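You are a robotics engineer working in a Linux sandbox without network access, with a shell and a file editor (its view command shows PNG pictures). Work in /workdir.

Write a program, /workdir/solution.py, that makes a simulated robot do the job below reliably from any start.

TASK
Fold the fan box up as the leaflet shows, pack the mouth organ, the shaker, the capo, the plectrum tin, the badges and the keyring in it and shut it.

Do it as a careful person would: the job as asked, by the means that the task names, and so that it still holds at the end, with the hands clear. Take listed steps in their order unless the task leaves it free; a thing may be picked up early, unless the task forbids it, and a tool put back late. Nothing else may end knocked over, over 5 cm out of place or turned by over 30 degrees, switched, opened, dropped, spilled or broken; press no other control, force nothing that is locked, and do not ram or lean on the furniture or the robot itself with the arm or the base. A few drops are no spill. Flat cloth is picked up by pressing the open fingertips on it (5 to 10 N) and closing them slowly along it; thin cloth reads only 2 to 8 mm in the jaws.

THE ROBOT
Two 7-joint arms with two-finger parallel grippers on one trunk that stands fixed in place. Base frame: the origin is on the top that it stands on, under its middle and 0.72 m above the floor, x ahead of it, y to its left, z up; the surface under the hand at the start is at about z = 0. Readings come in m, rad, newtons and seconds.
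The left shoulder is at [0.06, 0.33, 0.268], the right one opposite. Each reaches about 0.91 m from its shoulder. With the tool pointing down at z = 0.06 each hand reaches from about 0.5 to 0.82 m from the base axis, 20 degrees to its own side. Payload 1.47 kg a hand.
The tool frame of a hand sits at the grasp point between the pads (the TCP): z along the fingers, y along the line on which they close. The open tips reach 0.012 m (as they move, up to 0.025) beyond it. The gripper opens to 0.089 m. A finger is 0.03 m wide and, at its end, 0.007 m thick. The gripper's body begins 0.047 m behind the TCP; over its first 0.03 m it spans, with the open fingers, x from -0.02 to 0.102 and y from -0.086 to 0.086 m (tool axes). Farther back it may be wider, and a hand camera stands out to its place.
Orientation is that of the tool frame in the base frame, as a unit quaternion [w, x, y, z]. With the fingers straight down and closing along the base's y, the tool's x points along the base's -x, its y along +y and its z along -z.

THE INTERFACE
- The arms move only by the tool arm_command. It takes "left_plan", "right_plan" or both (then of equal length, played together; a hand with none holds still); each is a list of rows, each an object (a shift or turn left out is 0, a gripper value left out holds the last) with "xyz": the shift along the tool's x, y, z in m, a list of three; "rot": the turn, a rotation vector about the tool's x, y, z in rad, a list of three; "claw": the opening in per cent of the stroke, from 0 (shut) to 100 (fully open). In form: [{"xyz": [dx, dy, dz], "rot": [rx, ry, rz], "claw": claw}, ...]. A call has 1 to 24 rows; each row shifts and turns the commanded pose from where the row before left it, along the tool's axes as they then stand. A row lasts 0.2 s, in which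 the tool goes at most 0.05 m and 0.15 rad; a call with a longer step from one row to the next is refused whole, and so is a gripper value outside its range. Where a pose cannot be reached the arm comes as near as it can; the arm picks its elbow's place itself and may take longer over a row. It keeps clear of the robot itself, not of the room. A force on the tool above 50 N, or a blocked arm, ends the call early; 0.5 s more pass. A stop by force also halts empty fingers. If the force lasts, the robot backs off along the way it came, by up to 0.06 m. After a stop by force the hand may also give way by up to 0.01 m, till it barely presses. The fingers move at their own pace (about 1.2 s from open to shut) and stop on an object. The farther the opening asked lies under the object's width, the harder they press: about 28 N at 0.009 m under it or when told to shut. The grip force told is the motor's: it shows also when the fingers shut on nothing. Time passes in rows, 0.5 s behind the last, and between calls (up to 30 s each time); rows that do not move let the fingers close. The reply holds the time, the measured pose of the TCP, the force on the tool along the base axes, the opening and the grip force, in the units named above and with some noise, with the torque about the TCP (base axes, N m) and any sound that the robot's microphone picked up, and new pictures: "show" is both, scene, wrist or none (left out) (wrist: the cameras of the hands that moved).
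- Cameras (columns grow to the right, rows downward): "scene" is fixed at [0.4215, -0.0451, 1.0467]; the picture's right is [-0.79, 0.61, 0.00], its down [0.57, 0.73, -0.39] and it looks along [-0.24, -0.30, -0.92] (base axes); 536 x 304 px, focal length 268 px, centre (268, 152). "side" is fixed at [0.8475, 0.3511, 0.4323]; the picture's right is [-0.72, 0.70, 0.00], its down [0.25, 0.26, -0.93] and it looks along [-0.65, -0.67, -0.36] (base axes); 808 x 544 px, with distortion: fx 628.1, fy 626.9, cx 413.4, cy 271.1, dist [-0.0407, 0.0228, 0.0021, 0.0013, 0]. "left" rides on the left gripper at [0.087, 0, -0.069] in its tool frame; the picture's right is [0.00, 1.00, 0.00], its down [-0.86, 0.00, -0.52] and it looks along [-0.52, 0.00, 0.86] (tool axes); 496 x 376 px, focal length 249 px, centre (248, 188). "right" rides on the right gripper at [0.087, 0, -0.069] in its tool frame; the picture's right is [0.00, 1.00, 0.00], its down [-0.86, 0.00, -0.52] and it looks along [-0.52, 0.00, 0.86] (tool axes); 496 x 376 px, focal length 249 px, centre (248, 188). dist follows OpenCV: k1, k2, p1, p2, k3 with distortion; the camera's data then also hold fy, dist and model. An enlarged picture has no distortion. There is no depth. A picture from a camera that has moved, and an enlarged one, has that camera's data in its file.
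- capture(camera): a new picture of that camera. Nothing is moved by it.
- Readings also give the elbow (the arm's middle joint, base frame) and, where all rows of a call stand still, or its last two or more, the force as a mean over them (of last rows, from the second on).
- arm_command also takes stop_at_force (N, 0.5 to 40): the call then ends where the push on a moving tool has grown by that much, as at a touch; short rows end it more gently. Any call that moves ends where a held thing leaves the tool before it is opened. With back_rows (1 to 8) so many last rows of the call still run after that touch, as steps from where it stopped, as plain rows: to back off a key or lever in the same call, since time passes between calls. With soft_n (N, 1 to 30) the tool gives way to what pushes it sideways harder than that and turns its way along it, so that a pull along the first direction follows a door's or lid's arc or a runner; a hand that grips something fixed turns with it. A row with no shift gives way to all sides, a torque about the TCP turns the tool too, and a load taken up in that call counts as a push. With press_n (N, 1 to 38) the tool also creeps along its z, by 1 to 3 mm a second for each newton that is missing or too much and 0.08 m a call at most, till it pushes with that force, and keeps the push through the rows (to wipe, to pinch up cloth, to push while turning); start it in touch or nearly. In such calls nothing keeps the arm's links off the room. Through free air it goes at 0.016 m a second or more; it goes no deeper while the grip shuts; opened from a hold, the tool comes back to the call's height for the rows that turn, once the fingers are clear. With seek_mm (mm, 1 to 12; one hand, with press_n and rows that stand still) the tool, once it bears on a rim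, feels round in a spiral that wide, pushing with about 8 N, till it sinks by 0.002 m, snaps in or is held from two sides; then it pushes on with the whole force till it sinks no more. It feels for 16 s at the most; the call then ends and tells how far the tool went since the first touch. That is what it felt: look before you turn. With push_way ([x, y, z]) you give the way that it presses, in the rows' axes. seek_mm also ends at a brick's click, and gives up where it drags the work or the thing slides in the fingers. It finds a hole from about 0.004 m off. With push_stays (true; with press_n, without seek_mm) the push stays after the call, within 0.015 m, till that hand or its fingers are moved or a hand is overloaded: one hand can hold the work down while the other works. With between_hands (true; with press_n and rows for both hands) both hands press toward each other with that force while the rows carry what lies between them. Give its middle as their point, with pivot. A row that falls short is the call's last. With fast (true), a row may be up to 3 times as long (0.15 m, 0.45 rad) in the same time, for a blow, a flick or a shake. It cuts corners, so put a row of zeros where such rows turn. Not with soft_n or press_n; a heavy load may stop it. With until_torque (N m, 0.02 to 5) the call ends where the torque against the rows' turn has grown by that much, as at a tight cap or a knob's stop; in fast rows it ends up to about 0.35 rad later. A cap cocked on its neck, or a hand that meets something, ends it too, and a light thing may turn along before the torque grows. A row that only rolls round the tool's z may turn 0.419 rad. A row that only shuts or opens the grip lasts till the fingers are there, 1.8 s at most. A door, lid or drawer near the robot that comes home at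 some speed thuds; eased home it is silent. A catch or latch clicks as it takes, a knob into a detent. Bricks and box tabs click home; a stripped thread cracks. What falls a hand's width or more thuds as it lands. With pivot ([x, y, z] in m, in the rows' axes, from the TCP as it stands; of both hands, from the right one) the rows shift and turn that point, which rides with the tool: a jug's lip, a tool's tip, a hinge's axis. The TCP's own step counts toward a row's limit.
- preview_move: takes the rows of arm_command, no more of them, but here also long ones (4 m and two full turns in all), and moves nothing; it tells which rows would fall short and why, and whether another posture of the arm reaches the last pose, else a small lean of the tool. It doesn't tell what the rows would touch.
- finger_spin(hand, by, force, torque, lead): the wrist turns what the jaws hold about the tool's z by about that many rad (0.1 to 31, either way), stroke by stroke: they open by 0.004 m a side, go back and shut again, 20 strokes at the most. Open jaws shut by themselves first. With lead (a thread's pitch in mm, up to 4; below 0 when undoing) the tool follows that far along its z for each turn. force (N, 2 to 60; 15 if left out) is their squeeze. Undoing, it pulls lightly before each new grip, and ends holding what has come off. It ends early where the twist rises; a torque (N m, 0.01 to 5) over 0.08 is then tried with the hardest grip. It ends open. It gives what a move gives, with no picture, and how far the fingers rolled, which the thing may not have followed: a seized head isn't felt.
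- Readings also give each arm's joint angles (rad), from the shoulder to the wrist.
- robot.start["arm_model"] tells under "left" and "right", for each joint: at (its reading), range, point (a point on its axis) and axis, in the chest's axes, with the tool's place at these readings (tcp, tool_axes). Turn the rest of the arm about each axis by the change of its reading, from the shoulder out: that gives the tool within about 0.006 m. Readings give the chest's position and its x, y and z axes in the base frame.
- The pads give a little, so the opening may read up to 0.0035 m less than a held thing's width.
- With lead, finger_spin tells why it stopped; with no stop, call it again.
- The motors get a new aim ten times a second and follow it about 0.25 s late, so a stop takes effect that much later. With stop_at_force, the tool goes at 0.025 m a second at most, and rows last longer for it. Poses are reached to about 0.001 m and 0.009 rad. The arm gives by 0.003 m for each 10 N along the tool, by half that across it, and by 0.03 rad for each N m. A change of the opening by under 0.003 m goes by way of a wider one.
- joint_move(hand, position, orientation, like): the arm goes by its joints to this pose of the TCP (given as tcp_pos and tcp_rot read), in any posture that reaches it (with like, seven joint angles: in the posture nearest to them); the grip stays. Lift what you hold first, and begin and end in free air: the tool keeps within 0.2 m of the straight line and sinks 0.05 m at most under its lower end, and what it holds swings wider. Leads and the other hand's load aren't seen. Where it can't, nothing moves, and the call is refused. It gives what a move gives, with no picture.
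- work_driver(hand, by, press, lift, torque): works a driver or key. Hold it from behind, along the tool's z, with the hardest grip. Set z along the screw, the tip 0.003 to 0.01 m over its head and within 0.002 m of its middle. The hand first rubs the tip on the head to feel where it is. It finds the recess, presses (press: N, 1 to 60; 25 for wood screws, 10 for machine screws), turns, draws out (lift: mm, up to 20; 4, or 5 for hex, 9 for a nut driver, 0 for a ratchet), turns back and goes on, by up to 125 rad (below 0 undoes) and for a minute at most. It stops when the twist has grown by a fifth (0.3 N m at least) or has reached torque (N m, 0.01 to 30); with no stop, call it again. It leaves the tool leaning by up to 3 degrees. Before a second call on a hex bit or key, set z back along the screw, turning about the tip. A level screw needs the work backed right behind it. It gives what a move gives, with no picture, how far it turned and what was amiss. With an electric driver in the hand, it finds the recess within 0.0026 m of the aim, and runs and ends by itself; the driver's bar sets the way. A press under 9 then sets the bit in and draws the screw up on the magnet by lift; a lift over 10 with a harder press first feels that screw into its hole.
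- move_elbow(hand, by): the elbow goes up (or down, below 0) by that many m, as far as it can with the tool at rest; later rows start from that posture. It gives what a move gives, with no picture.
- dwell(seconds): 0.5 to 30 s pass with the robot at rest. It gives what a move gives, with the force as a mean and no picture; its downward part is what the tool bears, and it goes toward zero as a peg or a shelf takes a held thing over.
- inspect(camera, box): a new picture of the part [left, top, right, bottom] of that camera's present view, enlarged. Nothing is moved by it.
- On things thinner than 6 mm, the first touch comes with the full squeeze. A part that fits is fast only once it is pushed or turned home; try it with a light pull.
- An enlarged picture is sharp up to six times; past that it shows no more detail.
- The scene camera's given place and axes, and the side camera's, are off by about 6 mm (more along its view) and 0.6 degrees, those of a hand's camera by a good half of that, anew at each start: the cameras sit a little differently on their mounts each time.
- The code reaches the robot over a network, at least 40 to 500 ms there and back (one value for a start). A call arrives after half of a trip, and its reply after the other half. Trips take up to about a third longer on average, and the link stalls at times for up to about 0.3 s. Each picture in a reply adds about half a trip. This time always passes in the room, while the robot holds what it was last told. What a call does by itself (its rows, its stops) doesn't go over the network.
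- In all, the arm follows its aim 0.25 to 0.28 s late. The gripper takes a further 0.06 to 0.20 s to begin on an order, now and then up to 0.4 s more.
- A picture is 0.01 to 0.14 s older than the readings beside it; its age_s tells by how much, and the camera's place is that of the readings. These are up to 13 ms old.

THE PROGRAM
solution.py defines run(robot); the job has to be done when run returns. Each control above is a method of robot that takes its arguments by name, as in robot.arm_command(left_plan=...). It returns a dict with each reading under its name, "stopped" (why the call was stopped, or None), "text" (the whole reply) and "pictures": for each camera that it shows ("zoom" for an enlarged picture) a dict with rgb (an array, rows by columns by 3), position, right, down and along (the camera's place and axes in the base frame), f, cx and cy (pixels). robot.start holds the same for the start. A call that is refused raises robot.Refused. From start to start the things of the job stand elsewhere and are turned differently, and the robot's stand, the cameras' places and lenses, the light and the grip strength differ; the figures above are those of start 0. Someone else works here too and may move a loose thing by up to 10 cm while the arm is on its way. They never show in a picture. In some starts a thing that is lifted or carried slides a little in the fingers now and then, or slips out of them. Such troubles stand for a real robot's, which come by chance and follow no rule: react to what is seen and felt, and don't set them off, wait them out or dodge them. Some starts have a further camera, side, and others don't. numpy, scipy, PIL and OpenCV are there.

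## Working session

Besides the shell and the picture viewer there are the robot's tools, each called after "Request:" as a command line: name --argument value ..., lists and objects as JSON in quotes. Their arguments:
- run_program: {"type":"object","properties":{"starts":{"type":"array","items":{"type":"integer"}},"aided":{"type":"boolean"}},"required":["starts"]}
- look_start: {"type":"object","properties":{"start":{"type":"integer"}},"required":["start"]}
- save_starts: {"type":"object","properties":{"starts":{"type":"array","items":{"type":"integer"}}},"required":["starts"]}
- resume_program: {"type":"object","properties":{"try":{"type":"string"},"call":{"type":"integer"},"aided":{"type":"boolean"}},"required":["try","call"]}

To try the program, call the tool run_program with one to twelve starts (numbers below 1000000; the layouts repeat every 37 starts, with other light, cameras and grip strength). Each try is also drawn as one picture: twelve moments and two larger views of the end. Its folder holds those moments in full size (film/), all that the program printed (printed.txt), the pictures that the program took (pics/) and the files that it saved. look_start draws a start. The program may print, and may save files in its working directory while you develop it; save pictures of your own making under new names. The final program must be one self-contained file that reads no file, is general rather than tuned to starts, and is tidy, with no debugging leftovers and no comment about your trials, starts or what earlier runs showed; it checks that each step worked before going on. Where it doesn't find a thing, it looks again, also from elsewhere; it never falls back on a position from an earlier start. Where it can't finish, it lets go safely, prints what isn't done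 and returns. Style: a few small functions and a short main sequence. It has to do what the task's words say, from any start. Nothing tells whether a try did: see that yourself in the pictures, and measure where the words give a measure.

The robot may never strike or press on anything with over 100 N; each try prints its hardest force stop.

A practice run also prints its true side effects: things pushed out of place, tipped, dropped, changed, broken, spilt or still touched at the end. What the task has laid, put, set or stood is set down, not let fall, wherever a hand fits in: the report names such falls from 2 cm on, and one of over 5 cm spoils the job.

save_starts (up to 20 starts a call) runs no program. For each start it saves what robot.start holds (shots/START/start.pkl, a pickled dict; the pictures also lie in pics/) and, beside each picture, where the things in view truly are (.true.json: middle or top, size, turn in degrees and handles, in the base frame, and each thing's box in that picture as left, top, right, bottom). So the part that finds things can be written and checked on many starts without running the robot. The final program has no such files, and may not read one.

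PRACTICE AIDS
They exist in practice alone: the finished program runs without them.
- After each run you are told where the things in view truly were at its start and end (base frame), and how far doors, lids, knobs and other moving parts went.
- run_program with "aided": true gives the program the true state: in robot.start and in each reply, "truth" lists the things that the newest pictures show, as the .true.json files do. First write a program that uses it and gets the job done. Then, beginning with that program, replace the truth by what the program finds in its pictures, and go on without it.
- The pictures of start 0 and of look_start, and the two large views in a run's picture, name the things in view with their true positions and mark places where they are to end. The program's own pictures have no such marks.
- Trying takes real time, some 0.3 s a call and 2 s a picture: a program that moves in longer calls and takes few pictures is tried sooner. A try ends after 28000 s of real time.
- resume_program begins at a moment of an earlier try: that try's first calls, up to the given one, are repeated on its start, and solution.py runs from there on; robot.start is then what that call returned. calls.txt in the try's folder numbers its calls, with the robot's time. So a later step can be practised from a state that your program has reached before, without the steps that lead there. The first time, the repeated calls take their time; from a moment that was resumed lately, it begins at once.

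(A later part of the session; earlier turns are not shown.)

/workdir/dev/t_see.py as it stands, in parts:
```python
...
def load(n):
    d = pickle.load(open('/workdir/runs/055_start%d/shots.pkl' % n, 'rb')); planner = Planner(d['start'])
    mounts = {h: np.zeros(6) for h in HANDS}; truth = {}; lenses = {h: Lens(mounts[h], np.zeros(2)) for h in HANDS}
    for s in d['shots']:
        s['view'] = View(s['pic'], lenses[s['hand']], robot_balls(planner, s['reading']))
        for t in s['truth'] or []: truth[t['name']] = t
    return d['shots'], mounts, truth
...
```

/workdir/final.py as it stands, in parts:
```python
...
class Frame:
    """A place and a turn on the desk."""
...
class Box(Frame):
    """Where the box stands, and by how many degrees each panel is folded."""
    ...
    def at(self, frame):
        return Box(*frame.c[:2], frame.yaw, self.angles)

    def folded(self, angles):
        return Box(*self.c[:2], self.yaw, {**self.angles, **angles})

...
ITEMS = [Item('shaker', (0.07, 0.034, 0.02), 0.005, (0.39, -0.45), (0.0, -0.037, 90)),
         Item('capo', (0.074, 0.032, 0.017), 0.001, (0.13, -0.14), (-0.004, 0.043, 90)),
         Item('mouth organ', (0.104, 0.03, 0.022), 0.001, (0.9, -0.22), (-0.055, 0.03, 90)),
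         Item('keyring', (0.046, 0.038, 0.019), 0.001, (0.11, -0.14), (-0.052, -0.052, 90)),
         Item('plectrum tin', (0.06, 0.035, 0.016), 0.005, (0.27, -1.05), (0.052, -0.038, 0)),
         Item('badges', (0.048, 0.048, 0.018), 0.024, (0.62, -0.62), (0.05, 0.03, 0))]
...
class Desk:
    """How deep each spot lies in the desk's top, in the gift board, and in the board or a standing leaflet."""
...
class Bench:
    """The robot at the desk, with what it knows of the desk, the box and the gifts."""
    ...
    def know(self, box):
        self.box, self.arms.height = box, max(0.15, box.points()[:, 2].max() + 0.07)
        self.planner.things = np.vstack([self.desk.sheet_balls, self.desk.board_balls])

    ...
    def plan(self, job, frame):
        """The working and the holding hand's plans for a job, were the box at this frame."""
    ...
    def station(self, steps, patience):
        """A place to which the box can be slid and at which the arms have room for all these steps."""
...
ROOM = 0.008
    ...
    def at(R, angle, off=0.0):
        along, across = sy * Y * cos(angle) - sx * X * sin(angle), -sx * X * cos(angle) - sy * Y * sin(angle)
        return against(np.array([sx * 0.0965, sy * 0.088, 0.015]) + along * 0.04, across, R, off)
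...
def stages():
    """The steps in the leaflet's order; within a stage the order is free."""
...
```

```bash
cd /workdir && cat dev/pack.py dev/shut.py dev/main.py dev/trace.py
```

```text
# ---------------------------------------------------------------- packing

def bottom_at(bench, point):
    """The height of what a thing at this point lies on."""
    on_card = cdist([point[:2]], bench.box.points()[:, :2]).min() < 0.012
    return BOARD[2] if bench.desk.depth(bench.desk.board, point) > 0 else CARD * on_card


def spot(bench, view, item, near, reach):
    """Notes where the view shows the item, if it does."""
    score, place = find_item(view, item, near, reach, bottom_at(bench, near))
    if score > 0.5:
        bench.places[item] = place
    return score > 0.5


def seek(bench, item):
    """Looks for the item on the board, in the box and between the two."""
    board, box = bench.desk.middle_of_board, bench.box.c
    for target in (board, box, (board + box) / 2, board + 0.1 * X, board - 0.1 * Y, board + 0.1 * Y, bench.box.point(0.2 * Y)):
        view = bench.view_from_above(target, bench.arms.height + 0.08)
        for other in ITEMS:
            if other not in bench.places:
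                spot(bench, view, other, target, 0.2)
        if item in bench.places:
            return
    raise Trouble('the %s is not to be seen' % item.name)


def slot_of(item, frame, flip=0):
    return Frame(*frame.point([*item.slot[:2], 0])[:2], frame.yaw + item.slot[2] + flip)


def is_packed(bench, item):
    if item not in bench.places:
        return False
    place, slot = bench.places[item], slot_of(item, bench.box)
    askew = abs(sin(place.yaw - slot.yaw)) * (item.size[0] - item.size[1])
    return np.linalg.norm(place.c - slot.c) + askew / 2 < 0.012


def carry(take, put, z=0.105):
    """From above one pose to above the other, in an arc round the nearer arm's foot."""
    first, last, foot = lifted(take, z), lifted(put, z), np.array([0.06, 0.33 * np.sign(take.p[1]), z])
    (r0, a0), (r1, a1) = ((np.linalg.norm(d), np.degrees(np.arctan2(d[1], d[0]))) for d in (first.p - foot, last.p - foot))
    w = rotvec(put.R @ take.R.T)
    return [Pose(foot + (r0 + (r1 - r0) * t) * (turn(Z, a0 + (a1 - a0) * t) @ X), Rotation.from_rotvec(w * t).as_matrix() @ take.R, None)
            for t in np.linspace(0, 1, 7)]


def pack_ways(bench, item, frame):
    """Pairs of poses at which the item is taken and set down, and what speaks against each."""
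    width, place = item.size[1], bench.places.get(item) or Frame(*bench.desk.middle_of_board[:2], 0)
    upright = frame.point(bench.box.local([p for p in bench.box.points() if p[2] > 0.02]))
    grips = [tips_at(0.004 * Z, leaning(camera, slant, 0), width) for camera in (1, -1) for slant in (0, -15, 15, -30, 30)]
    places = [Frame(*place.c[:2], place.yaw + turned) for turned in ((0, 45, 90, 135) if item.size[0] == width else (0,))]
    ways = [(at.pose(moved(grip, bottom_at(bench, place.c) * Z)), slot_of(item, frame, flip).pose(moved(grip, CARD * Z)))
            for at in places for grip in grips if grip.R[2, 0] > -0.3 for flip in (0, 180)]
    return ways, np.array([0.05 * tilt(put) + (not all(clears(lifted(put, z), upright) for z in (0, 0.07, 0.11, 0.15))) for _, put in ways])


def plan_pack(item, bench, frame):
    ways, costs = pack_ways(bench, item, frame)
    paths = [[pose._replace(o=item.size[1] + 0.016) for pose in [lifted(take), take, *carry(take, put), put]] for take, put in ways]
    things, lid = bench.planner.things, [[*frame.point(p), 0.01] for p in bench.box.local(bench.box.points()[::3]) if p[2] > 0.06]
    bench.planner.things = np.vstack([bench.desk.sheet_balls, *lid])
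    plan = bench.planner.alone(paths, costs)
    bench.planner.things = things
    return plan._replace(room=plan.room - (costs[plan.index] >= 1)), ways[plan.index]


def take_up(bench, item, plan, take):
    """Looks once more from close above the item and grips it; returns the poses for taking it and setting it down."""
    arms, hand, before, o = bench.arms, plan.hand, bench.places.pop(item), item.size[1] + 0.018
    arms.park(other_hand(hand))
    arms.over(plan, take._replace(o=OPEN))
    arms.go(hand, lifted(take)._replace(o=None))
    if not spot(bench, bench.picture(hand), item, before.c, 0.13) or np.linalg.norm(bench.places[item].c - before.c) > 0.02:
        raise Trouble('the %s has been moved' % item.name)
    bench.places[item] = Frame(*bench.places[item].c[:2], before.yaw + (bench.places[item].yaw - before.yaw + 90) % 180 - 90)
    take, put = pack_ways(bench, item, bench.box)[0][plan.index]
    arms.grip(hand, o)
    arms.go(hand, lifted(take, take.p[2] + 0.03)._replace(o=o))
    arms.go(hand, take._replace(o=o), stop_at_force=6)
    del bench.places[item]
    if not 0.012 < arms.grip(hand, 0) < item.size[1] + 0.006:
        arms.grip(hand, o)
        raise Trouble('the fingers missed the %s' % item.name)
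    return take, put


def pack(item, bench):
    arms = bench.arms
    if item not in bench.places:
        return seek(bench, item)
    plan, (take, _) = plan_pack(item, bench, bench.box)
    hand, (take, put) = plan.hand, take_up(bench, item, plan, take)
    try:
        arms.go(hand, carry(take, put) + [lifted(put, put.p[2] + 0.025)._replace(o=None)], carrying=True)
        arms.move(hand, moved(put, -0.002 * Z)._replace(o=None), carrying=True, stop_at_force=4)
    finally:
        arms.grip(hand, max(arms.pose(hand).o, item.size[1] - 0.002) + 0.008)
    arms.rise(hand)
    view = bench.picture(hand)
    bench.know(fit([view], bench.box, reaches=(8, 4, 2)))
    spot(bench, view, item, slot_of(item, bench.box).c, 0.05)


# ---------------------------------------------------------------- shutting

def tuck_ways():
    """Astride the lid's front crease, one fingertip lowers the lid while the other tucks the flap in."""
    def rear(wall, lid):
        return on_lid(wall, lid, 0, -0.018, CARD / 2)

    def astride(lid, flap):
        chord = rear(88, lid) - on_lid(88, lid, flap, 0.026, CARD / 2)
        return rear(88, lid), np.degrees(np.arctan2(chord[2], chord[1])), np.linalg.norm(chord)
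    take = [astride(lid, flap) for lid, flap in ((54, 62), (64, 55))]
    tuck = [astride(lid, flap) for lid, flap in ((66, 62), (69, 75), (72, 90), (75, 102), (78, 102), (81, 98))]
    home = [(rear(89, lid), lean, 0.036) for lid, lean in ((82, 20), (85, 5), (91, 0))]
    return [[[finger_at(point, 1, leaning(camera, slant, lean), o) for point, lean, o in stroke] for stroke in (take, tuck, home)]
            for camera in (1, -1) for slant in (0, -15, 15)]


def swing_ways():
    """Shut fingertips swing the lid over from behind, and then stand behind the back wall."""
    steps = ((15, 0, 0.163), (28, 4, 0.163), (40, 7, 0.163), (52, 10, 0.158), (64, 12, 0.143), (76, 14, 0.125),
             (86, 18, 0.108), (88, 30, 0.105), (88, 45, 0.105), (88, 60, 0.105))
    turns = [turn(Y, slant) @ down(camera, Y, 35) for camera in (X, -X, Y) for slant in (0, -15, 15, -30, 30)]
    return [[[Pose(on_lid(wall, lid, 0, s - 0.1731, 0.011) - R[:, 2] * tip(0), R, 0) for wall, lid, s in steps],
             [against(np.array([0, 0.0925, 0.03]), -Y, R)]] for R in turns]


def plan_shut(tucks, swings, bench, frame):
    costs = 0.03 * np.add.outer([tilt(way[-1][-1]) for way in tucks], [tilt(way[0][0]) for way in swings])
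    return bench.planner.together([[frame.pose(pose) for pose in outline(way)] for way in tucks],
                                  [[frame.pose(pose) for pose in [lifted(swing[0]), *swing[::3], *stop]] for swing, stop in swings], costs, 2)


def shut(tucks, swings, bench):
    arms, back, (work, hold) = bench.arms, bench.box.R @ Y, plan_shut(tucks, swings, bench, bench.box)
    take, tuck, home, swing, (stop,) = ([bench.box.pose(pose) for pose in stroke] for stroke in tucks[work.index] + swings[hold.index])
    arms.park(work.hand)
    bench.approach(hold, moved(swing[0], back * 0.03))
    arms.go(hold.hand, [moved(swing[0], back * 0.03), swing[0]])
    arms.go(hold.hand, swing[1:], step=0.015)
    arms.over(work, take[0], other_holds=True)
    arms.go(work.hand, take, step=0.015)
    arms.go(hold.hand, [moved(swing[-1], 0.12 * back), moved(stop, back * 0.025)])
    arms.go(hold.hand, stop, step=0.006, rest=2)
    for pose in tuck + home:
        arms.go(work.hand, pose, step=0.008, rest=2)
        if np.linalg.norm(arms.force(work.hand)) > 20:
            raise Trouble('the lid jams')
    arms.rise(work.hand)
    arms.shift(hold.hand, back * 0.02, step=0.006)


# ---------------------------------------------------------------- the job

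def fold(name, job, act, least, choices=None):
    """The step that is done once the named panel stands at the least angle."""
    return Step(name, name, lambda bench, frame: bench.plan(job, frame), lambda bench: act(bench, job, name),
                lambda bench: bench.box[name] > least, choices or [angles(name, 0, 130)])


def flap(name, width, along, inside, least):
    ears = [angles(ear, -60, 20, 8) for ear, panel in PANELS.items() if panel.parent == name]
    return fold(name, scoop_job(name, width, along, inside, round_crease(0, 96, width - 0.008)), scoop, least, [angles(name, 0, 130)] + ears)


def stages():
    """The steps in the leaflet's order; within a stage the order is free."""
    sides = ('right', 'left')
    fronts = [crossed(angles('front wall', 0, 96), [{'rim': rim, 'inner wall': inner} for rim, inner in ((0, 0), (15, 8), (18, 46), (45, 70), (85, 95))])]
    backs = [crossed(angles('back wall', 0, 90, 10), crossed(angles('lid', 0, 90, 10), [{'flap': 45}])) + [{'back wall': 89, 'lid': 92, 'flap': a} for a in (60, 88)],
             angles('flap', 20, 110)]
    front = scoop_job('front wall', 0.1055, (0,), (0.15, 0.2), round_crease(0, 96, 0.098, 0.078), 0.085, 48)
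    ways = tuck_ways(), swing_ways()
    return [[flap(side + ' side', 0.051, (-0.05, 0, 0.05), (0.115, 0.14), 78) for side in sides],
            *([fold(name, ear_job(name), fold_ear, 68, [angles(name, -50, 130)]) for name in (side + ear for side in sides)]
              for ear in (' front ear', ' back ear')),
            [fold('front wall', front, partial(scoop, newtons=12), 28, fronts)],
            [fold('inner wall', curl_job(), curl, 0, fronts)._replace(done=lambda bench: bench.box['rim'] + bench.box['inner wall'] > 45)],
            [fold(name, square_job(name), square, 0)._replace(done=lambda bench, name=name: name in bench.squared)
             for name in (side + ' side' for side in sides)],
            [fold('front wall', lock_job(), lock, 0, fronts)._replace(
                name='tabs', done=lambda bench: 'front wall' in walls(bench.box) and bench.arms.heard.count('click') >= 2)],
            [flap(side + ' wing', 0.0425, (-0.014, 0.016, 0.046), (0.085, 0.115), 84) for side in sides],
            [flap('flap', 0.0425, (-0.03, 0, 0.03), (0.115, 0.14), 30)],
            [fold('back wall', back_job(), raise_back, 18, backs)],
            *([Step(item.name, 'floor', partial(plan_pack, item), partial(pack, item), partial(is_packed, item=item), None)] for item in ITEMS),
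            [Step('lid', 'floor', partial(plan_shut, *ways), partial(shut, *ways),
                  lambda bench: min(bench.box[name] for name in ('back wall', 'lid', 'flap')) > 78, backs)]]


def work_through(bench, stage, later):
    """Does a step of the stage, or makes room for one, and looks at what came of it, till all are done."""
    trouble = 'the card does not stay'
    for _ in range(4 + 3 * len(stage)):
        rooms = [(step.plan(bench, bench.box)[0].room, step) for step in stage if not step.done(bench)]
        if not rooms:
            return
        rooms.sort(key=lambda r: -r[0])
        room, step = rooms[0]
        try:
            if room > ROOM:
                step.act(bench)
            else:
                bench.make_room([step for _, step in rooms] + later)
        except Trouble as error:
            trouble = error
        if step.choices is not None or room <= ROOM:
            bench.look(step.choices if room > ROOM else ())
    raise Trouble(trouble)


def run(robot):
    bench, todo = Bench(robot), stages()
    try:
        bench.survey()
        while todo:
            work_through(bench, todo[0], sum(todo[1:], []))
            todo.pop(0)
    except Trouble as trouble:
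        print('Stopped, because %s. Not done: %s.' % (trouble, ', '.join(step.name for step in sum(todo, []))))
    for hand in HANDS:
        bench.arms.rise(hand)


# ================================================================ development overlay
import time as _time, pickle as _pickle, traceback as _tb
from PIL import Image
np.set_printoptions(suppress=True, precision=4, linewidth=200)
_F, _B, TRUTH, _T0 = [], [], {}, _time.time()
SHORT = {n: ''.join(w[0] for w in n.split()) for n in NAMES}; SHORT.update({'lid': 'lid', 'flap': 'flap', 'rim': 'rim'})
TRUE_NAME = {'rim': 'wall top', 'flap': 'lid flap', 'left wing': 'left lid wing', 'right wing': 'right lid wing'}
def log(*a, loud=False):
    if not _F: _F.append(open('log.txt', 'w'))
    s = 't%4.0f n%3d ' % (_B[0].arms.reading['time'] if _B else 0, _N[0]) + ' '.join(str(x) for x in a)
    _F[0].write(s + '\n'); _F[0].flush()
    if loud: print(s[:150])
_N = [0]
def _wrap(owner, name, after=None, before=None):
    table = globals() if owner is None else None
    f = table[name] if table else getattr(owner, name)
    def g(*a, **k):
        if before: before(*a, **k)
        r = f(*a, **k)
        if after: after(r, *a, **k)
        return r
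    table.__setitem__(name, g) if table else setattr(owner, name, g)
Frame.__repr__ = lambda f: '(%.4f, %.4f, %.1f)' % (f.c[0], f.c[1], f.yaw)
def _trouble(self, *a): Exception.__init__(self, *a); log('TROUBLE', *a, loud=True)
Trouble.__init__ = _trouble
_wrap(Bench, '__init__', after=lambda r, b, robot: _B.append(b))
def _called(r, arms, control, **k):
    _N[0] += 1
    for t in r.get('truth') or []: TRUTH[t['name']] = dict(t, n=_N[0])
    for l in r['text'].split('\n'):
        if 'heard' in l or 'short' in l: log('     ', l[:200])
    if r.get('stopped'): log('      stopped', [x for x in k if 'plan' in x] or control, r['stopped'][:160])
    if control in ('arm_command', 'joint_move'):
        _C.append('n%d t%.0f %s %s ' % (_N[0], r['time'], control[:5], [x[0] + str(len(v)) for x, v in k.items() if 'plan' in x] or k['hand'][0]) + ' | '.join(
            '%s p%s F%s o%.4f' % (h[0], np.array(r[h + '_tcp_pos']), arms.force(h), r[h + '_opening']) for h in HANDS) + '\n')
        open('moves.txt', 'a').write(_C[-1])
_C = []
_wrap(Arms, 'call', after=_called)
_V = []
def _pic(view, bench, hand): _V.append((_N[0], hand, view))
_wrap(Bench, 'picture', after=_pic)
def _overlay(view, box):
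    im = view.picture['rgb'].copy(); m, k, px, n, off, c = seen_edges(view, box, 3)
    for p, o, cc in zip(px.round().astype(int), off, c): im[p[1], p[0]] = (255, 255, 0) if cc > 0.2 else (255, 0, 0)
    return im
def _known(r, bench, box):
    t = TRUTH.get('fan box'); fresh = lambda t: t and t['n'] > _N[0] - 3
    s = ' '.join('%s=%.0f' % (SHORT[n], box[n]) + ('/%.0f' % tt['now'] if fresh(tt) else '') for n in NAMES[1:]
                 for tt in [TRUTH.get('fan box ' + TRUE_NAME.get(n, n))] if abs(box[n]) > 3 or fresh(tt) and abs(tt['now']) > 3)
    views = [v for n, h, v in _V[-2:] if n > _N[0] - 2]
    log('  box', box, 'agree %.2f' % agreement(views, box) if views else '', '' if not fresh(t) else 'err %s %.1f' % (((box.c - t['centre'])[:2] * 1000).round(1), (box.yaw - t['yaw'] + 180) % 360 - 180), s)
    if views: Image.fromarray(np.hstack([_overlay(v, box) for v in views])).save('%04d_look.jpg' % _N[0], quality=92)
    _pickle.dump(dict(box=(*box.c[:2], box.yaw, box.angles), lenses={h: tuple(l) for h, l in bench.lenses.items()}, desk=bench.desk.__dict__ if _N[0] < 60 else None, squared=bench.squared,
                      places={i.name: (*p.c[:2], p.yaw) for i, p in bench.places.items()}, truth=TRUTH,
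                      views=[(h, v.picture, v.clear.astype(np.float16)) for n, h, v in _V[-2:]]), open('%04d_state.pkl' % _N[0], 'wb'))
    del _V[:-2]
_wrap(Bench, 'know', after=_known)
def _planned(r, bench, job, *a):
    pass
def _reach(bench, job, *a):
    w, h = bench.plan(job, bench.box); log('  plan', w.hand, w.index, h and h.index, 'room %.3f' % w.room)
_wrap(None, 'hold_and_reach', before=_reach)
_wrap(None, 'work_through', before=lambda b, stage, later: log('STAGE', [s.name for s in stage], 'real %.0f' % (_time.time() - _T0)))
_wrap(Bench, 'station', after=lambda r, b, steps, patience: log('  station', [s.name for s in steps], r, 'real %.0f' % (_time.time() - _T0)))
_wrap(None, 'push_edge', after=lambda r, arms, hand, *a: log('    edge', r and round(r, 4), arms.force(hand)))
_wrap(None, 'find_item', after=lambda r, v, item, *a: log('    item', item.name, '%.2f' % r[0], r[1], TRUTH.get(item.name, {}).get('centre', ''), TRUTH.get(item.name, {}).get('yaw', '')))
_wrap(None, 'take_up', before=lambda b, item, plan, take: log('  take', item.name, plan.hand, plan.index, 'room %.3f' % plan.room))
_wrap(Bench, 'approach', after=lambda r, b, *a: log('    approach %.2f' % agreement([_V[-1][2]], b.box, 5)))
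_run = run
def run(robot):
    try: _run(robot)
    except Exception: log(_tb.format_exc()); print(_tb.format_exc()[-600:])
    log('END real %.0f' % (_time.time() - _T0), loud=True)
```

```bash
cd /workdir; cat dev/t_feas.py | head -30; cat /tmp/d.py; ls runs | tail -20; python3 -c "
import json
t=json.load(open('shots/0/pics/000_scene.true.json')) if __import__('os').path.exists('shots/0/pics/000_scene.true.json') else None
print(json.dumps(t)[:3000])
"; ls shots/0 shots/0/pics
```

```text
import pickle, json, glob, types
exec(open('/workdir/solution.py').read())
def start_of(n):
    st = pickle.load(open('/workdir/shots/%d/start.pkl' % n, 'rb'))
    things = {}
    for f in glob.glob('/workdir/shots/%d/pics/*.true.json' % n):
        for t in json.load(open(f))['things']: things[t['name']] = t
    return st, things
if __name__ == '__main__':
  for n in range(20):
    st, th = start_of(n); arms = Arms(types.SimpleNamespace(start=st)); t = th.get('fan box')
    if not t: print(n, 'none'); continue
    box = Frame(*t['centre'][:2], t['yaw'])
    print(n, box, 'side' in st['pictures'], ['%.3f' % plan_job(arms, box, side_job(s))[0].room for s in (1, -1)])
exec(open('/workdir/dev/t_see.py').read().split("if __name__")[0])
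rows=[]
for n in (0, 2, 4, 8, 10, 11, 15, 18):
    shots, mounts, truth = load(n); t = truth['fan box']; views = [s['view'] for s in shots][:-1]
    t0=time.time(); box=Box(*t['centre'][:2],t['yaw']); t1=time.time()
    box=fit(views,box,mounts=list(mounts.values()),reaches=(8,4,2,2))
    for h in HANDS:
        vs=[s['view'] for s in shots if s['hand']==h]; vs[0].lens.cast[:]=colour_cast(vs,box)
    d=Desk(views,box); pickle.dump((d.__dict__,[*box.c[:2],box.yaw],truth),open('/tmp/desk%d.pkl'%n,'wb'))
    print(n,box.c.round(3),round(box.yaw,1),t['centre'],t['yaw'],round(agreement(views,box),2),d.middle_of_board.round(3),truth['gift board']['centre'],len(d.sheet_balls),len(d.board_balls),'edge %.3f'%DESK[d.top>0][:,0].max(),'%.1f %.1f'%(t1-t0,time.time()-t1))
    im=np.dstack([(d.top>0)*150,(d.taken>0)*200,(d.board>0)*250]).astype(np.uint8)
    c=np.round((box.points()-DESK[0,0])[:,:2]/CELL).astype(int); im[c[:,0],c[:,1]]=255
    rows.append(im[::-1,::-1])
Image.fromarray(np.vstack([np.hstack(rows[i:i+4]) for i in range(0,8,4)])).save('/tmp/desk.png')
043_start6
044_start6
045_start6
046_start6
047_start6
048_start6
049_start6
050_start6
051_start6
052_start6
053_start6
054_start6
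055_start0
055_start10
055_start11
055_start15
055_start18
055_start2
055_start4
055_start8
{"time_s": 0.0, "things": [{"name": "fan box", "centre": [0.315, -0.147, 0.002], "size": [0.193, 0.183, 0.003], "yaw": 61.0, "tilt": 0, "foot_top_z": [0.0, 0.003], "box": [244, 196, 297, 255]}, {"name": "mouth organ", "centre": [0.172, -0.589, 0.019], "size": [0.104, 0.03, 0.022], "yaw": -21.0, "tilt": 0, "foot_top_z": [0.008, 0.03], "box": [222, 113, 247, 127]}, {"name": "fan box inside", "top": [0.313, -0.146, 0.003], "size": [0.166, 0.146], "yaw": 61.0}, {"name": "shaker", "centre": [0.235, -0.442, 0.018], "size": [0.07, 0.034, 0.02], "yaw": -20.0, "tilt": 0, "foot_top_z": [0.008, 0.028], "box": [233, 147, 252, 160]}, {"name": "capo", "centre": [0.204, -0.515, 0.017], "size": [0.074, 0.032, 0.017], "yaw": -25.0, "tilt": 0, "foot_top_z": [0.008, 0.025], "box": [229, 131, 248, 142]}, {"name": "plectrum tin", "centre": [0.274, -0.632, 0.016], "size": [0.06, 0.035, 0.016], "yaw": -26.0, "tilt": 0, "foot_top_z": [0.008, 0.024], "box": [202, 121, 217, 131]}, {"name": "badges", "centre": [0.336, -0.485, 0.017], "size": [0.048, 0.048, 0.018], "yaw": -23.0, "tilt": 0, "foot_top_z": [0.008, 0.026], "box": [210, 154, 222, 166]}, {"name": "keyring", "centre": [0.305, -0.558, 0.018], "size": [0.046, 0.038, 0.019], "yaw": -19.0, "tilt": 0, "foot_top_z": [0.008, 0.027], "box": [206, 136, 220, 149]}, {"name": "lead tester power switch", "centre": [0.025, -0.928, 0.122], "handles": [[0.022, -0.928, 0.127]], "moves": "turns", "axis": [0.0, 1.0, 0.0], "pivot": [0.03, -0.928, 0.11], "now": -0.0, "shut_open": [0.0, 50.0]}, {"name": "fan box right side", "centre": [0.374, -0.04, 0.002], "moves": "turns", "axis": [0.87, -0.48, 0.0], "pivot": [0.362, -0.062, 0.002], "now": 0.0, "shut_open": [90.0, 0.0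], "box": [251, 254, 256, 264]}, {"name": "fan box right front ear", "centre": [0.477, -0.097, 0.002], "handles": [[0.495, -0.112, 0.002]], "moves": "turns", "axis": [-0.48, -0.87, 0.0], "pivot": [0.452, -0.082, 0.002], "now": -0.0, "shut_open": [90.0, 0.0], "box": [235, 256, 252, 271]}, {"name": "fan box right back ear", "centre": [0.272, 0.017, 0.002], "handles": [[0.251, 0.024, 0.002]], "moves": "turns", "axis": [0.48, 0.87, 0.0], "pivot": [0.297, 0.003, 0.002], "now": 0.0, "shut_open": [90.0, 0.0]}, {"name": "fan box front wall", "centre": [0.417, -0.204, 0.002], "moves": "turns", "axis": [-0.48, -0.87, 0.0], "pivot": [0.395, -0.191, 0.002], "now": -0.0, "shut_open": [90.0, 0.0], "box": [231, 202, 250, 258]}, {"name": "fan box wall top", "centre": [0.443, -0.218, 0.002], "moves": "turns", "axis": [-0.48, -0.87, 0.0], "pivot": [0.44, -0.216, 0.002], "now": -0.0, "shut_open": [90.0, 0.0], "box": [229, 205, 236, 257]}, {"name": "fan box back wall", "centre": [0.212, -0.09, 0.002], "moves": "turns", "axis": [0.48, 0.87, 0.0], "pivot": [0.235, -0.102, 0.002], "now": -0.0, "shut_open": [90.0, 0.0], "box": [291, 194, 309, 229]}, {"name": "fan box inner wall", "centre": [0.468, -0.231, 0.002], "handles": [[0.483, -0.24, 0.002]], "moves": "turns", "axis": [-0.48, -0.87, 0.0],
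shots/0:
pics
start.pkl

shots/0/pics:
000_left.json
000_left.png
000_left.true.json
000_right.json
000_right.png
000_right.true.json
000_scene.json
000_scene.png
000_scene.true.json
000_side.json
000_side.png
000_side.true.json
```

View /workdir/start0/pics/000_side.png

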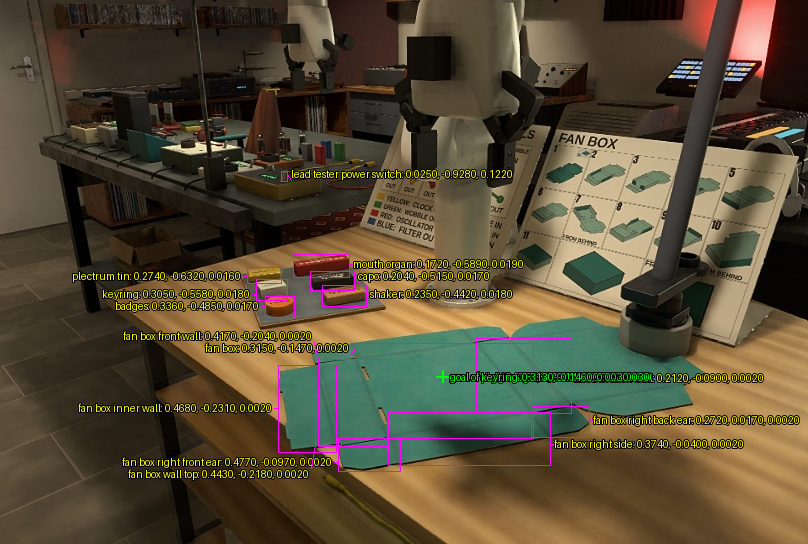

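```bash
cd /workdir && cat > dev/t_seq.py <<'EOF'
import pickle, json, glob, types, sys, time
exec(open('/workdir/final.py').read())
Frame.__repr__ = lambda f: '(%.3f, %.3f, %.0f)' % (f.c[0], f.c[1], f.yaw)
AFTER = {'right side': {'right side': 93, 'right front ear': -42, 'right back ear': -42}, 'left side': {'left side': 93, 'left front ear': -42, 'left back ear': -42},
  **{s + e: {s + e: 85} for s in ('right', 'left') for e in (' front ear', ' back ear')},
  'front wall': {'front wall': 42}, 'inner wall': {'front wall': 42, 'rim': 18, 'inner wall': 46}, 'tabs': {'front wall': 90, 'rim': 85, 'inner wall': 94},
  'right wing': {'right wing': 101}, 'left wing': {'left wing': 101}, 'flap': {'flap': 44}, 'back wall': {'back wall': 35, 'lid': 12}, 'lid': {'back wall': 88, 'lid': 93, 'flap': 87}}
def bench_of(n):
    st = pickle.load(open('/workdir/shots/%d/start.pkl' % n, 'rb'))
    d, b, truth = pickle.load(open('/tmp/desk%d.pkl' % n, 'rb'))
    bench = Bench(types.SimpleNamespace(start=st)); bench.desk = Desk.__new__(Desk); bench.desk.__dict__.update(d)
    bench.know(Box(*b))
    for it in ITEMS:
        t = truth.get(it.name)
        if t: bench.places[it] = Frame(*t['centre'][:2], t['yaw'])
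    return bench
def sequence(n):
    bench = bench_of(n); todo = stages(); out = ['start %d %s' % (n, bench.box)]; t00 = time.time(); slides = 0
    while todo:
        stage = list(todo.pop(0)); tries = 0
        while stage:
            rooms = sorted([(s.plan(bench, bench.box)[0].room, s) for s in stage], key=lambda r: -r[0]); room, step = rooms[0]
            if room > ROOM:
                out.append('%s %.3f' % (step.name, room)); stage.remove(step)
                if not (step.name.endswith('side') and bench.box[step.name] > 0): bench.know(bench.box.folded(AFTER.get(step.name, {})))
            else:
                t0 = time.time(); steps = [s for _, s in rooms] + sum(todo, [])
                goal = len(steps) > 1 and bench.station(steps[:3], 15) or bench.station(steps[:1], 100)
                out.append('\n   (%.3f) SLIDE %s %.0fs' % (room, goal, time.time() - t0)); tries += 1; slides += 1
                if not goal or tries > 3: out.append('FAIL ' + step.name); stage.remove(step); bench.know(bench.box.folded(AFTER.get(step.name, {})))
                else: bench.know(bench.box.at(goal))
    print(' | '.join(out), '\n   slides', slides, 'time %.0f' % (time.time() - t00), flush=True)
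if __name__ == '__main__':
    for n in sys.argv[1:]: sequence(int(n))
EOF
export OMP_NUM_THREADS=1 OPENBLAS_NUM_THREADS=1; (timeout 560 python3 dev/t_seq.py 0 2 4 8 > /tmp/s1.txt 2>&1 &) ; timeout 560 python3 dev/t_seq.py 10 11 15 18 > /tmp/s2.txt 2>&1; sleep 5; cat /tmp/s1.txt /tmp/s2.txt
```

```text
start 0 (0.315, -0.146, 61) | left side 0.036 | right side 0.036 | right front ear 0.057 | left front ear 0.048 | right back ear 0.066 | left back ear 0.039 | 
   (-1.000) SLIDE (0.300, -0.040, 41) 1s | front wall 0.044 | inner wall 0.052 | right side 0.092 | left side 0.090 | tabs 0.047 | 
   (0.003) SLIDE (0.380, -0.160, 11) 1s | right wing 0.031 | left wing 0.023 | flap 0.034 | 
   (-0.008) SLIDE (0.340, 0.000, 11) 1s | back wall 0.035 | shaker 0.040 | capo 0.026 | mouth organ 0.041 | keyring 0.043 | plectrum tin 0.049 | badges 0.040 | lid 0.016 
   slides 3 time 9
start 2 (0.267, 0.190, 11) | right side 0.023 | left side 0.008 | left front ear 0.062 | right front ear 0.044 | right back ear 0.055 | 
   (-0.020) SLIDE (0.360, 0.080, 11) 1s | left back ear 0.045 | front wall 0.021 | inner wall 0.049 | right side 0.088 | left side 0.084 | tabs 0.030 | 
   (0.005) SLIDE (0.380, 0.040, 21) 5s | left wing 0.021 | right wing 0.020 | flap 0.040 | back wall 0.034 | shaker 0.066 | capo 0.054 | mouth organ 0.043 | keyring 0.026 | plectrum tin 0.039 | badges 0.018 | lid 0.016 
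   slides 2 time 12
start 4 (0.216, 0.154, -154) | left side 0.017 | 
   (-0.004) SLIDE (0.300, -0.040, -164) 11s | right side 0.016 | right front ear 0.027 | left front ear 0.026 | right back ear 0.052 | 
   (0.005) SLIDE (0.300, -0.040, -184) 2s | left back ear 0.033 | front wall 0.031 | inner wall 0.047 | right side 0.051 | left side 0.033 | tabs 0.023 | left wing 0.019 | 
   (-0.005) SLIDE (0.340, 0.040, -184) 3s | right wing 0.025 | flap 0.031 | back wall 0.031 | 
   (0.003) SLIDE (0.320, 0.000, -174) 6s | shaker 0.022 | 
   (-0.021) SLIDE (0.340, 0.080, -174) 7s | capo 0.022 | 
   (-0.008) SLIDE None 14s | FAIL mouth organ | 
   (0.007) SLIDE (0.320, 0.080, -184) 5s | keyring 0.019 | plectrum tin 0.026 | badges 0.027 | lid 0.016 
   slides 7 time 52
start 8 (0.159, 0.135, -7) | right side 0.009 | 
   (-0.008) SLIDE (0.360, 0.120, -7) 1s | left side 0.036 | left front ear 0.067 | right front ear 0.033 | left back ear 0.048 | right back ear 0.046 | 
   (0.001) SLIDE (0.340, 0.120, -27) 1s | front wall 0.034 | inner wall 0.063 | right side 0.089 | left side 0.075 | 
   (-0.046) SLIDE (0.360, 0.120, 3) 5s | tabs 0.036 | 
   (-0.024) SLIDE (0.360, 0.000, 3) 1s | left wing 0.024 | right wing 0.020 | flap 0.031 | back wall 0.044 | shaker 0.058 | capo 0.040 | mouth organ 0.014 | keyring 0.060 | plectrum tin 0.047 | badges 0.040 | lid 0.016 
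   slides 4 time 14
start 10 (0.211, 0.159, 166) | left side 0.013 | 
   (-0.025) SLIDE (0.260, 0.120, 166) 22s | right side 0.009 | 
   (-0.003) SLIDE (0.240, 0.000, 186) 7s | left front ear 0.016 | right front ear 0.011 | right back ear 0.026 | 
   (0.002) SLIDE (0.260, 0.120, 156) 3s | left back ear 0.033 | front wall 0.023 | inner wall 0.039 | right side 0.034 | left side 0.017 | tabs 0.036 | 
   (-0.002) SLIDE (0.180, 0.160, 186) 21s | left wing 0.022 | 
   (-0.026) SLIDE (0.220, 0.080, 196) 38s | right wing 0.018 | flap 0.011 | 
   (-0.000) SLIDE (0.260, 0.080, 176) 2s | back wall 0.025 | shaker 0.039 | capo 0.026 | mouth organ 0.018 | keyring 0.033 | plectrum tin 0.029 | badges 0.015 | lid 0.014 
   slides 6 time 101
start 11 (0.256, 0.014, 9) | 
   (-0.004) SLIDE (0.320, 0.000, 9) 1s | right side 0.036 | left side 0.025 | right front ear 0.074 | left front ear 0.044 | right back ear 0.065 | left back ear 0.056 | front wall 0.039 | inner wall 0.044 | right side 0.100 | left side 0.070 | tabs 0.043 | right wing 0.020 | left wing 0.010 | flap 0.034 | back wall 0.024 | shaker 0.014 | capo 0.024 | mouth organ 0.008 | keyring 0.047 | plectrum tin 0.047 | badges 0.040 | lid 0.016 
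   slides 1 time 5
start 15 (0.066, 0.158, 177) | right side 0.012 | left side 0.010 | 
   (0.001) SLIDE (0.300, 0.040, 167) 5s | right front ear 0.034 | left front ear 0.029 | left back ear 0.063 | right back ear 0.029 | front wall 0.039 | inner wall 0.066 | right side 0.072 | left side 0.062 | tabs 0.053 | left wing 0.020 | 
   (0.005) SLIDE (0.360, 0.040, 187) 10s | right wing 0.024 | flap 0.038 | back wall 0.027 | shaker 0.049 | capo 0.034 | mouth organ 0.014 | keyring 0.043 | plectrum tin 0.056 | badges 0.027 | lid 0.020 
   slides 2 time 20
start 18 (0.161, -0.131, 7) | 
   (0.003) SLIDE (0.280, -0.120, 7) 2s | right side 0.026 | left side 0.024 | right front ear 0.035 | 
   (0.007) SLIDE (0.300, -0.080, -3) 1s | left front ear 0.021 | right back ear 0.077 | left back ear 0.047 | front wall 0.049 | inner wall 0.071 | right side 0.092 | left side 0.068 | tabs 0.023 | right wing 0.030 | left wing 0.014 | flap 0.025 | back wall 0.017 | shaker 0.031 | 
   (0.002) SLIDE (0.280, -0.120, -3) 5s | capo 0.025 | 
   (-0.316) SLIDE None 13s | FAIL mouth organ | 
   (-0.005) SLIDE (0.280, 0.000, 17) 2s | keyring 0.034 | plectrum tin 0.023 | badges 0.027 | lid 0.016 
   slides 5 time 26
```

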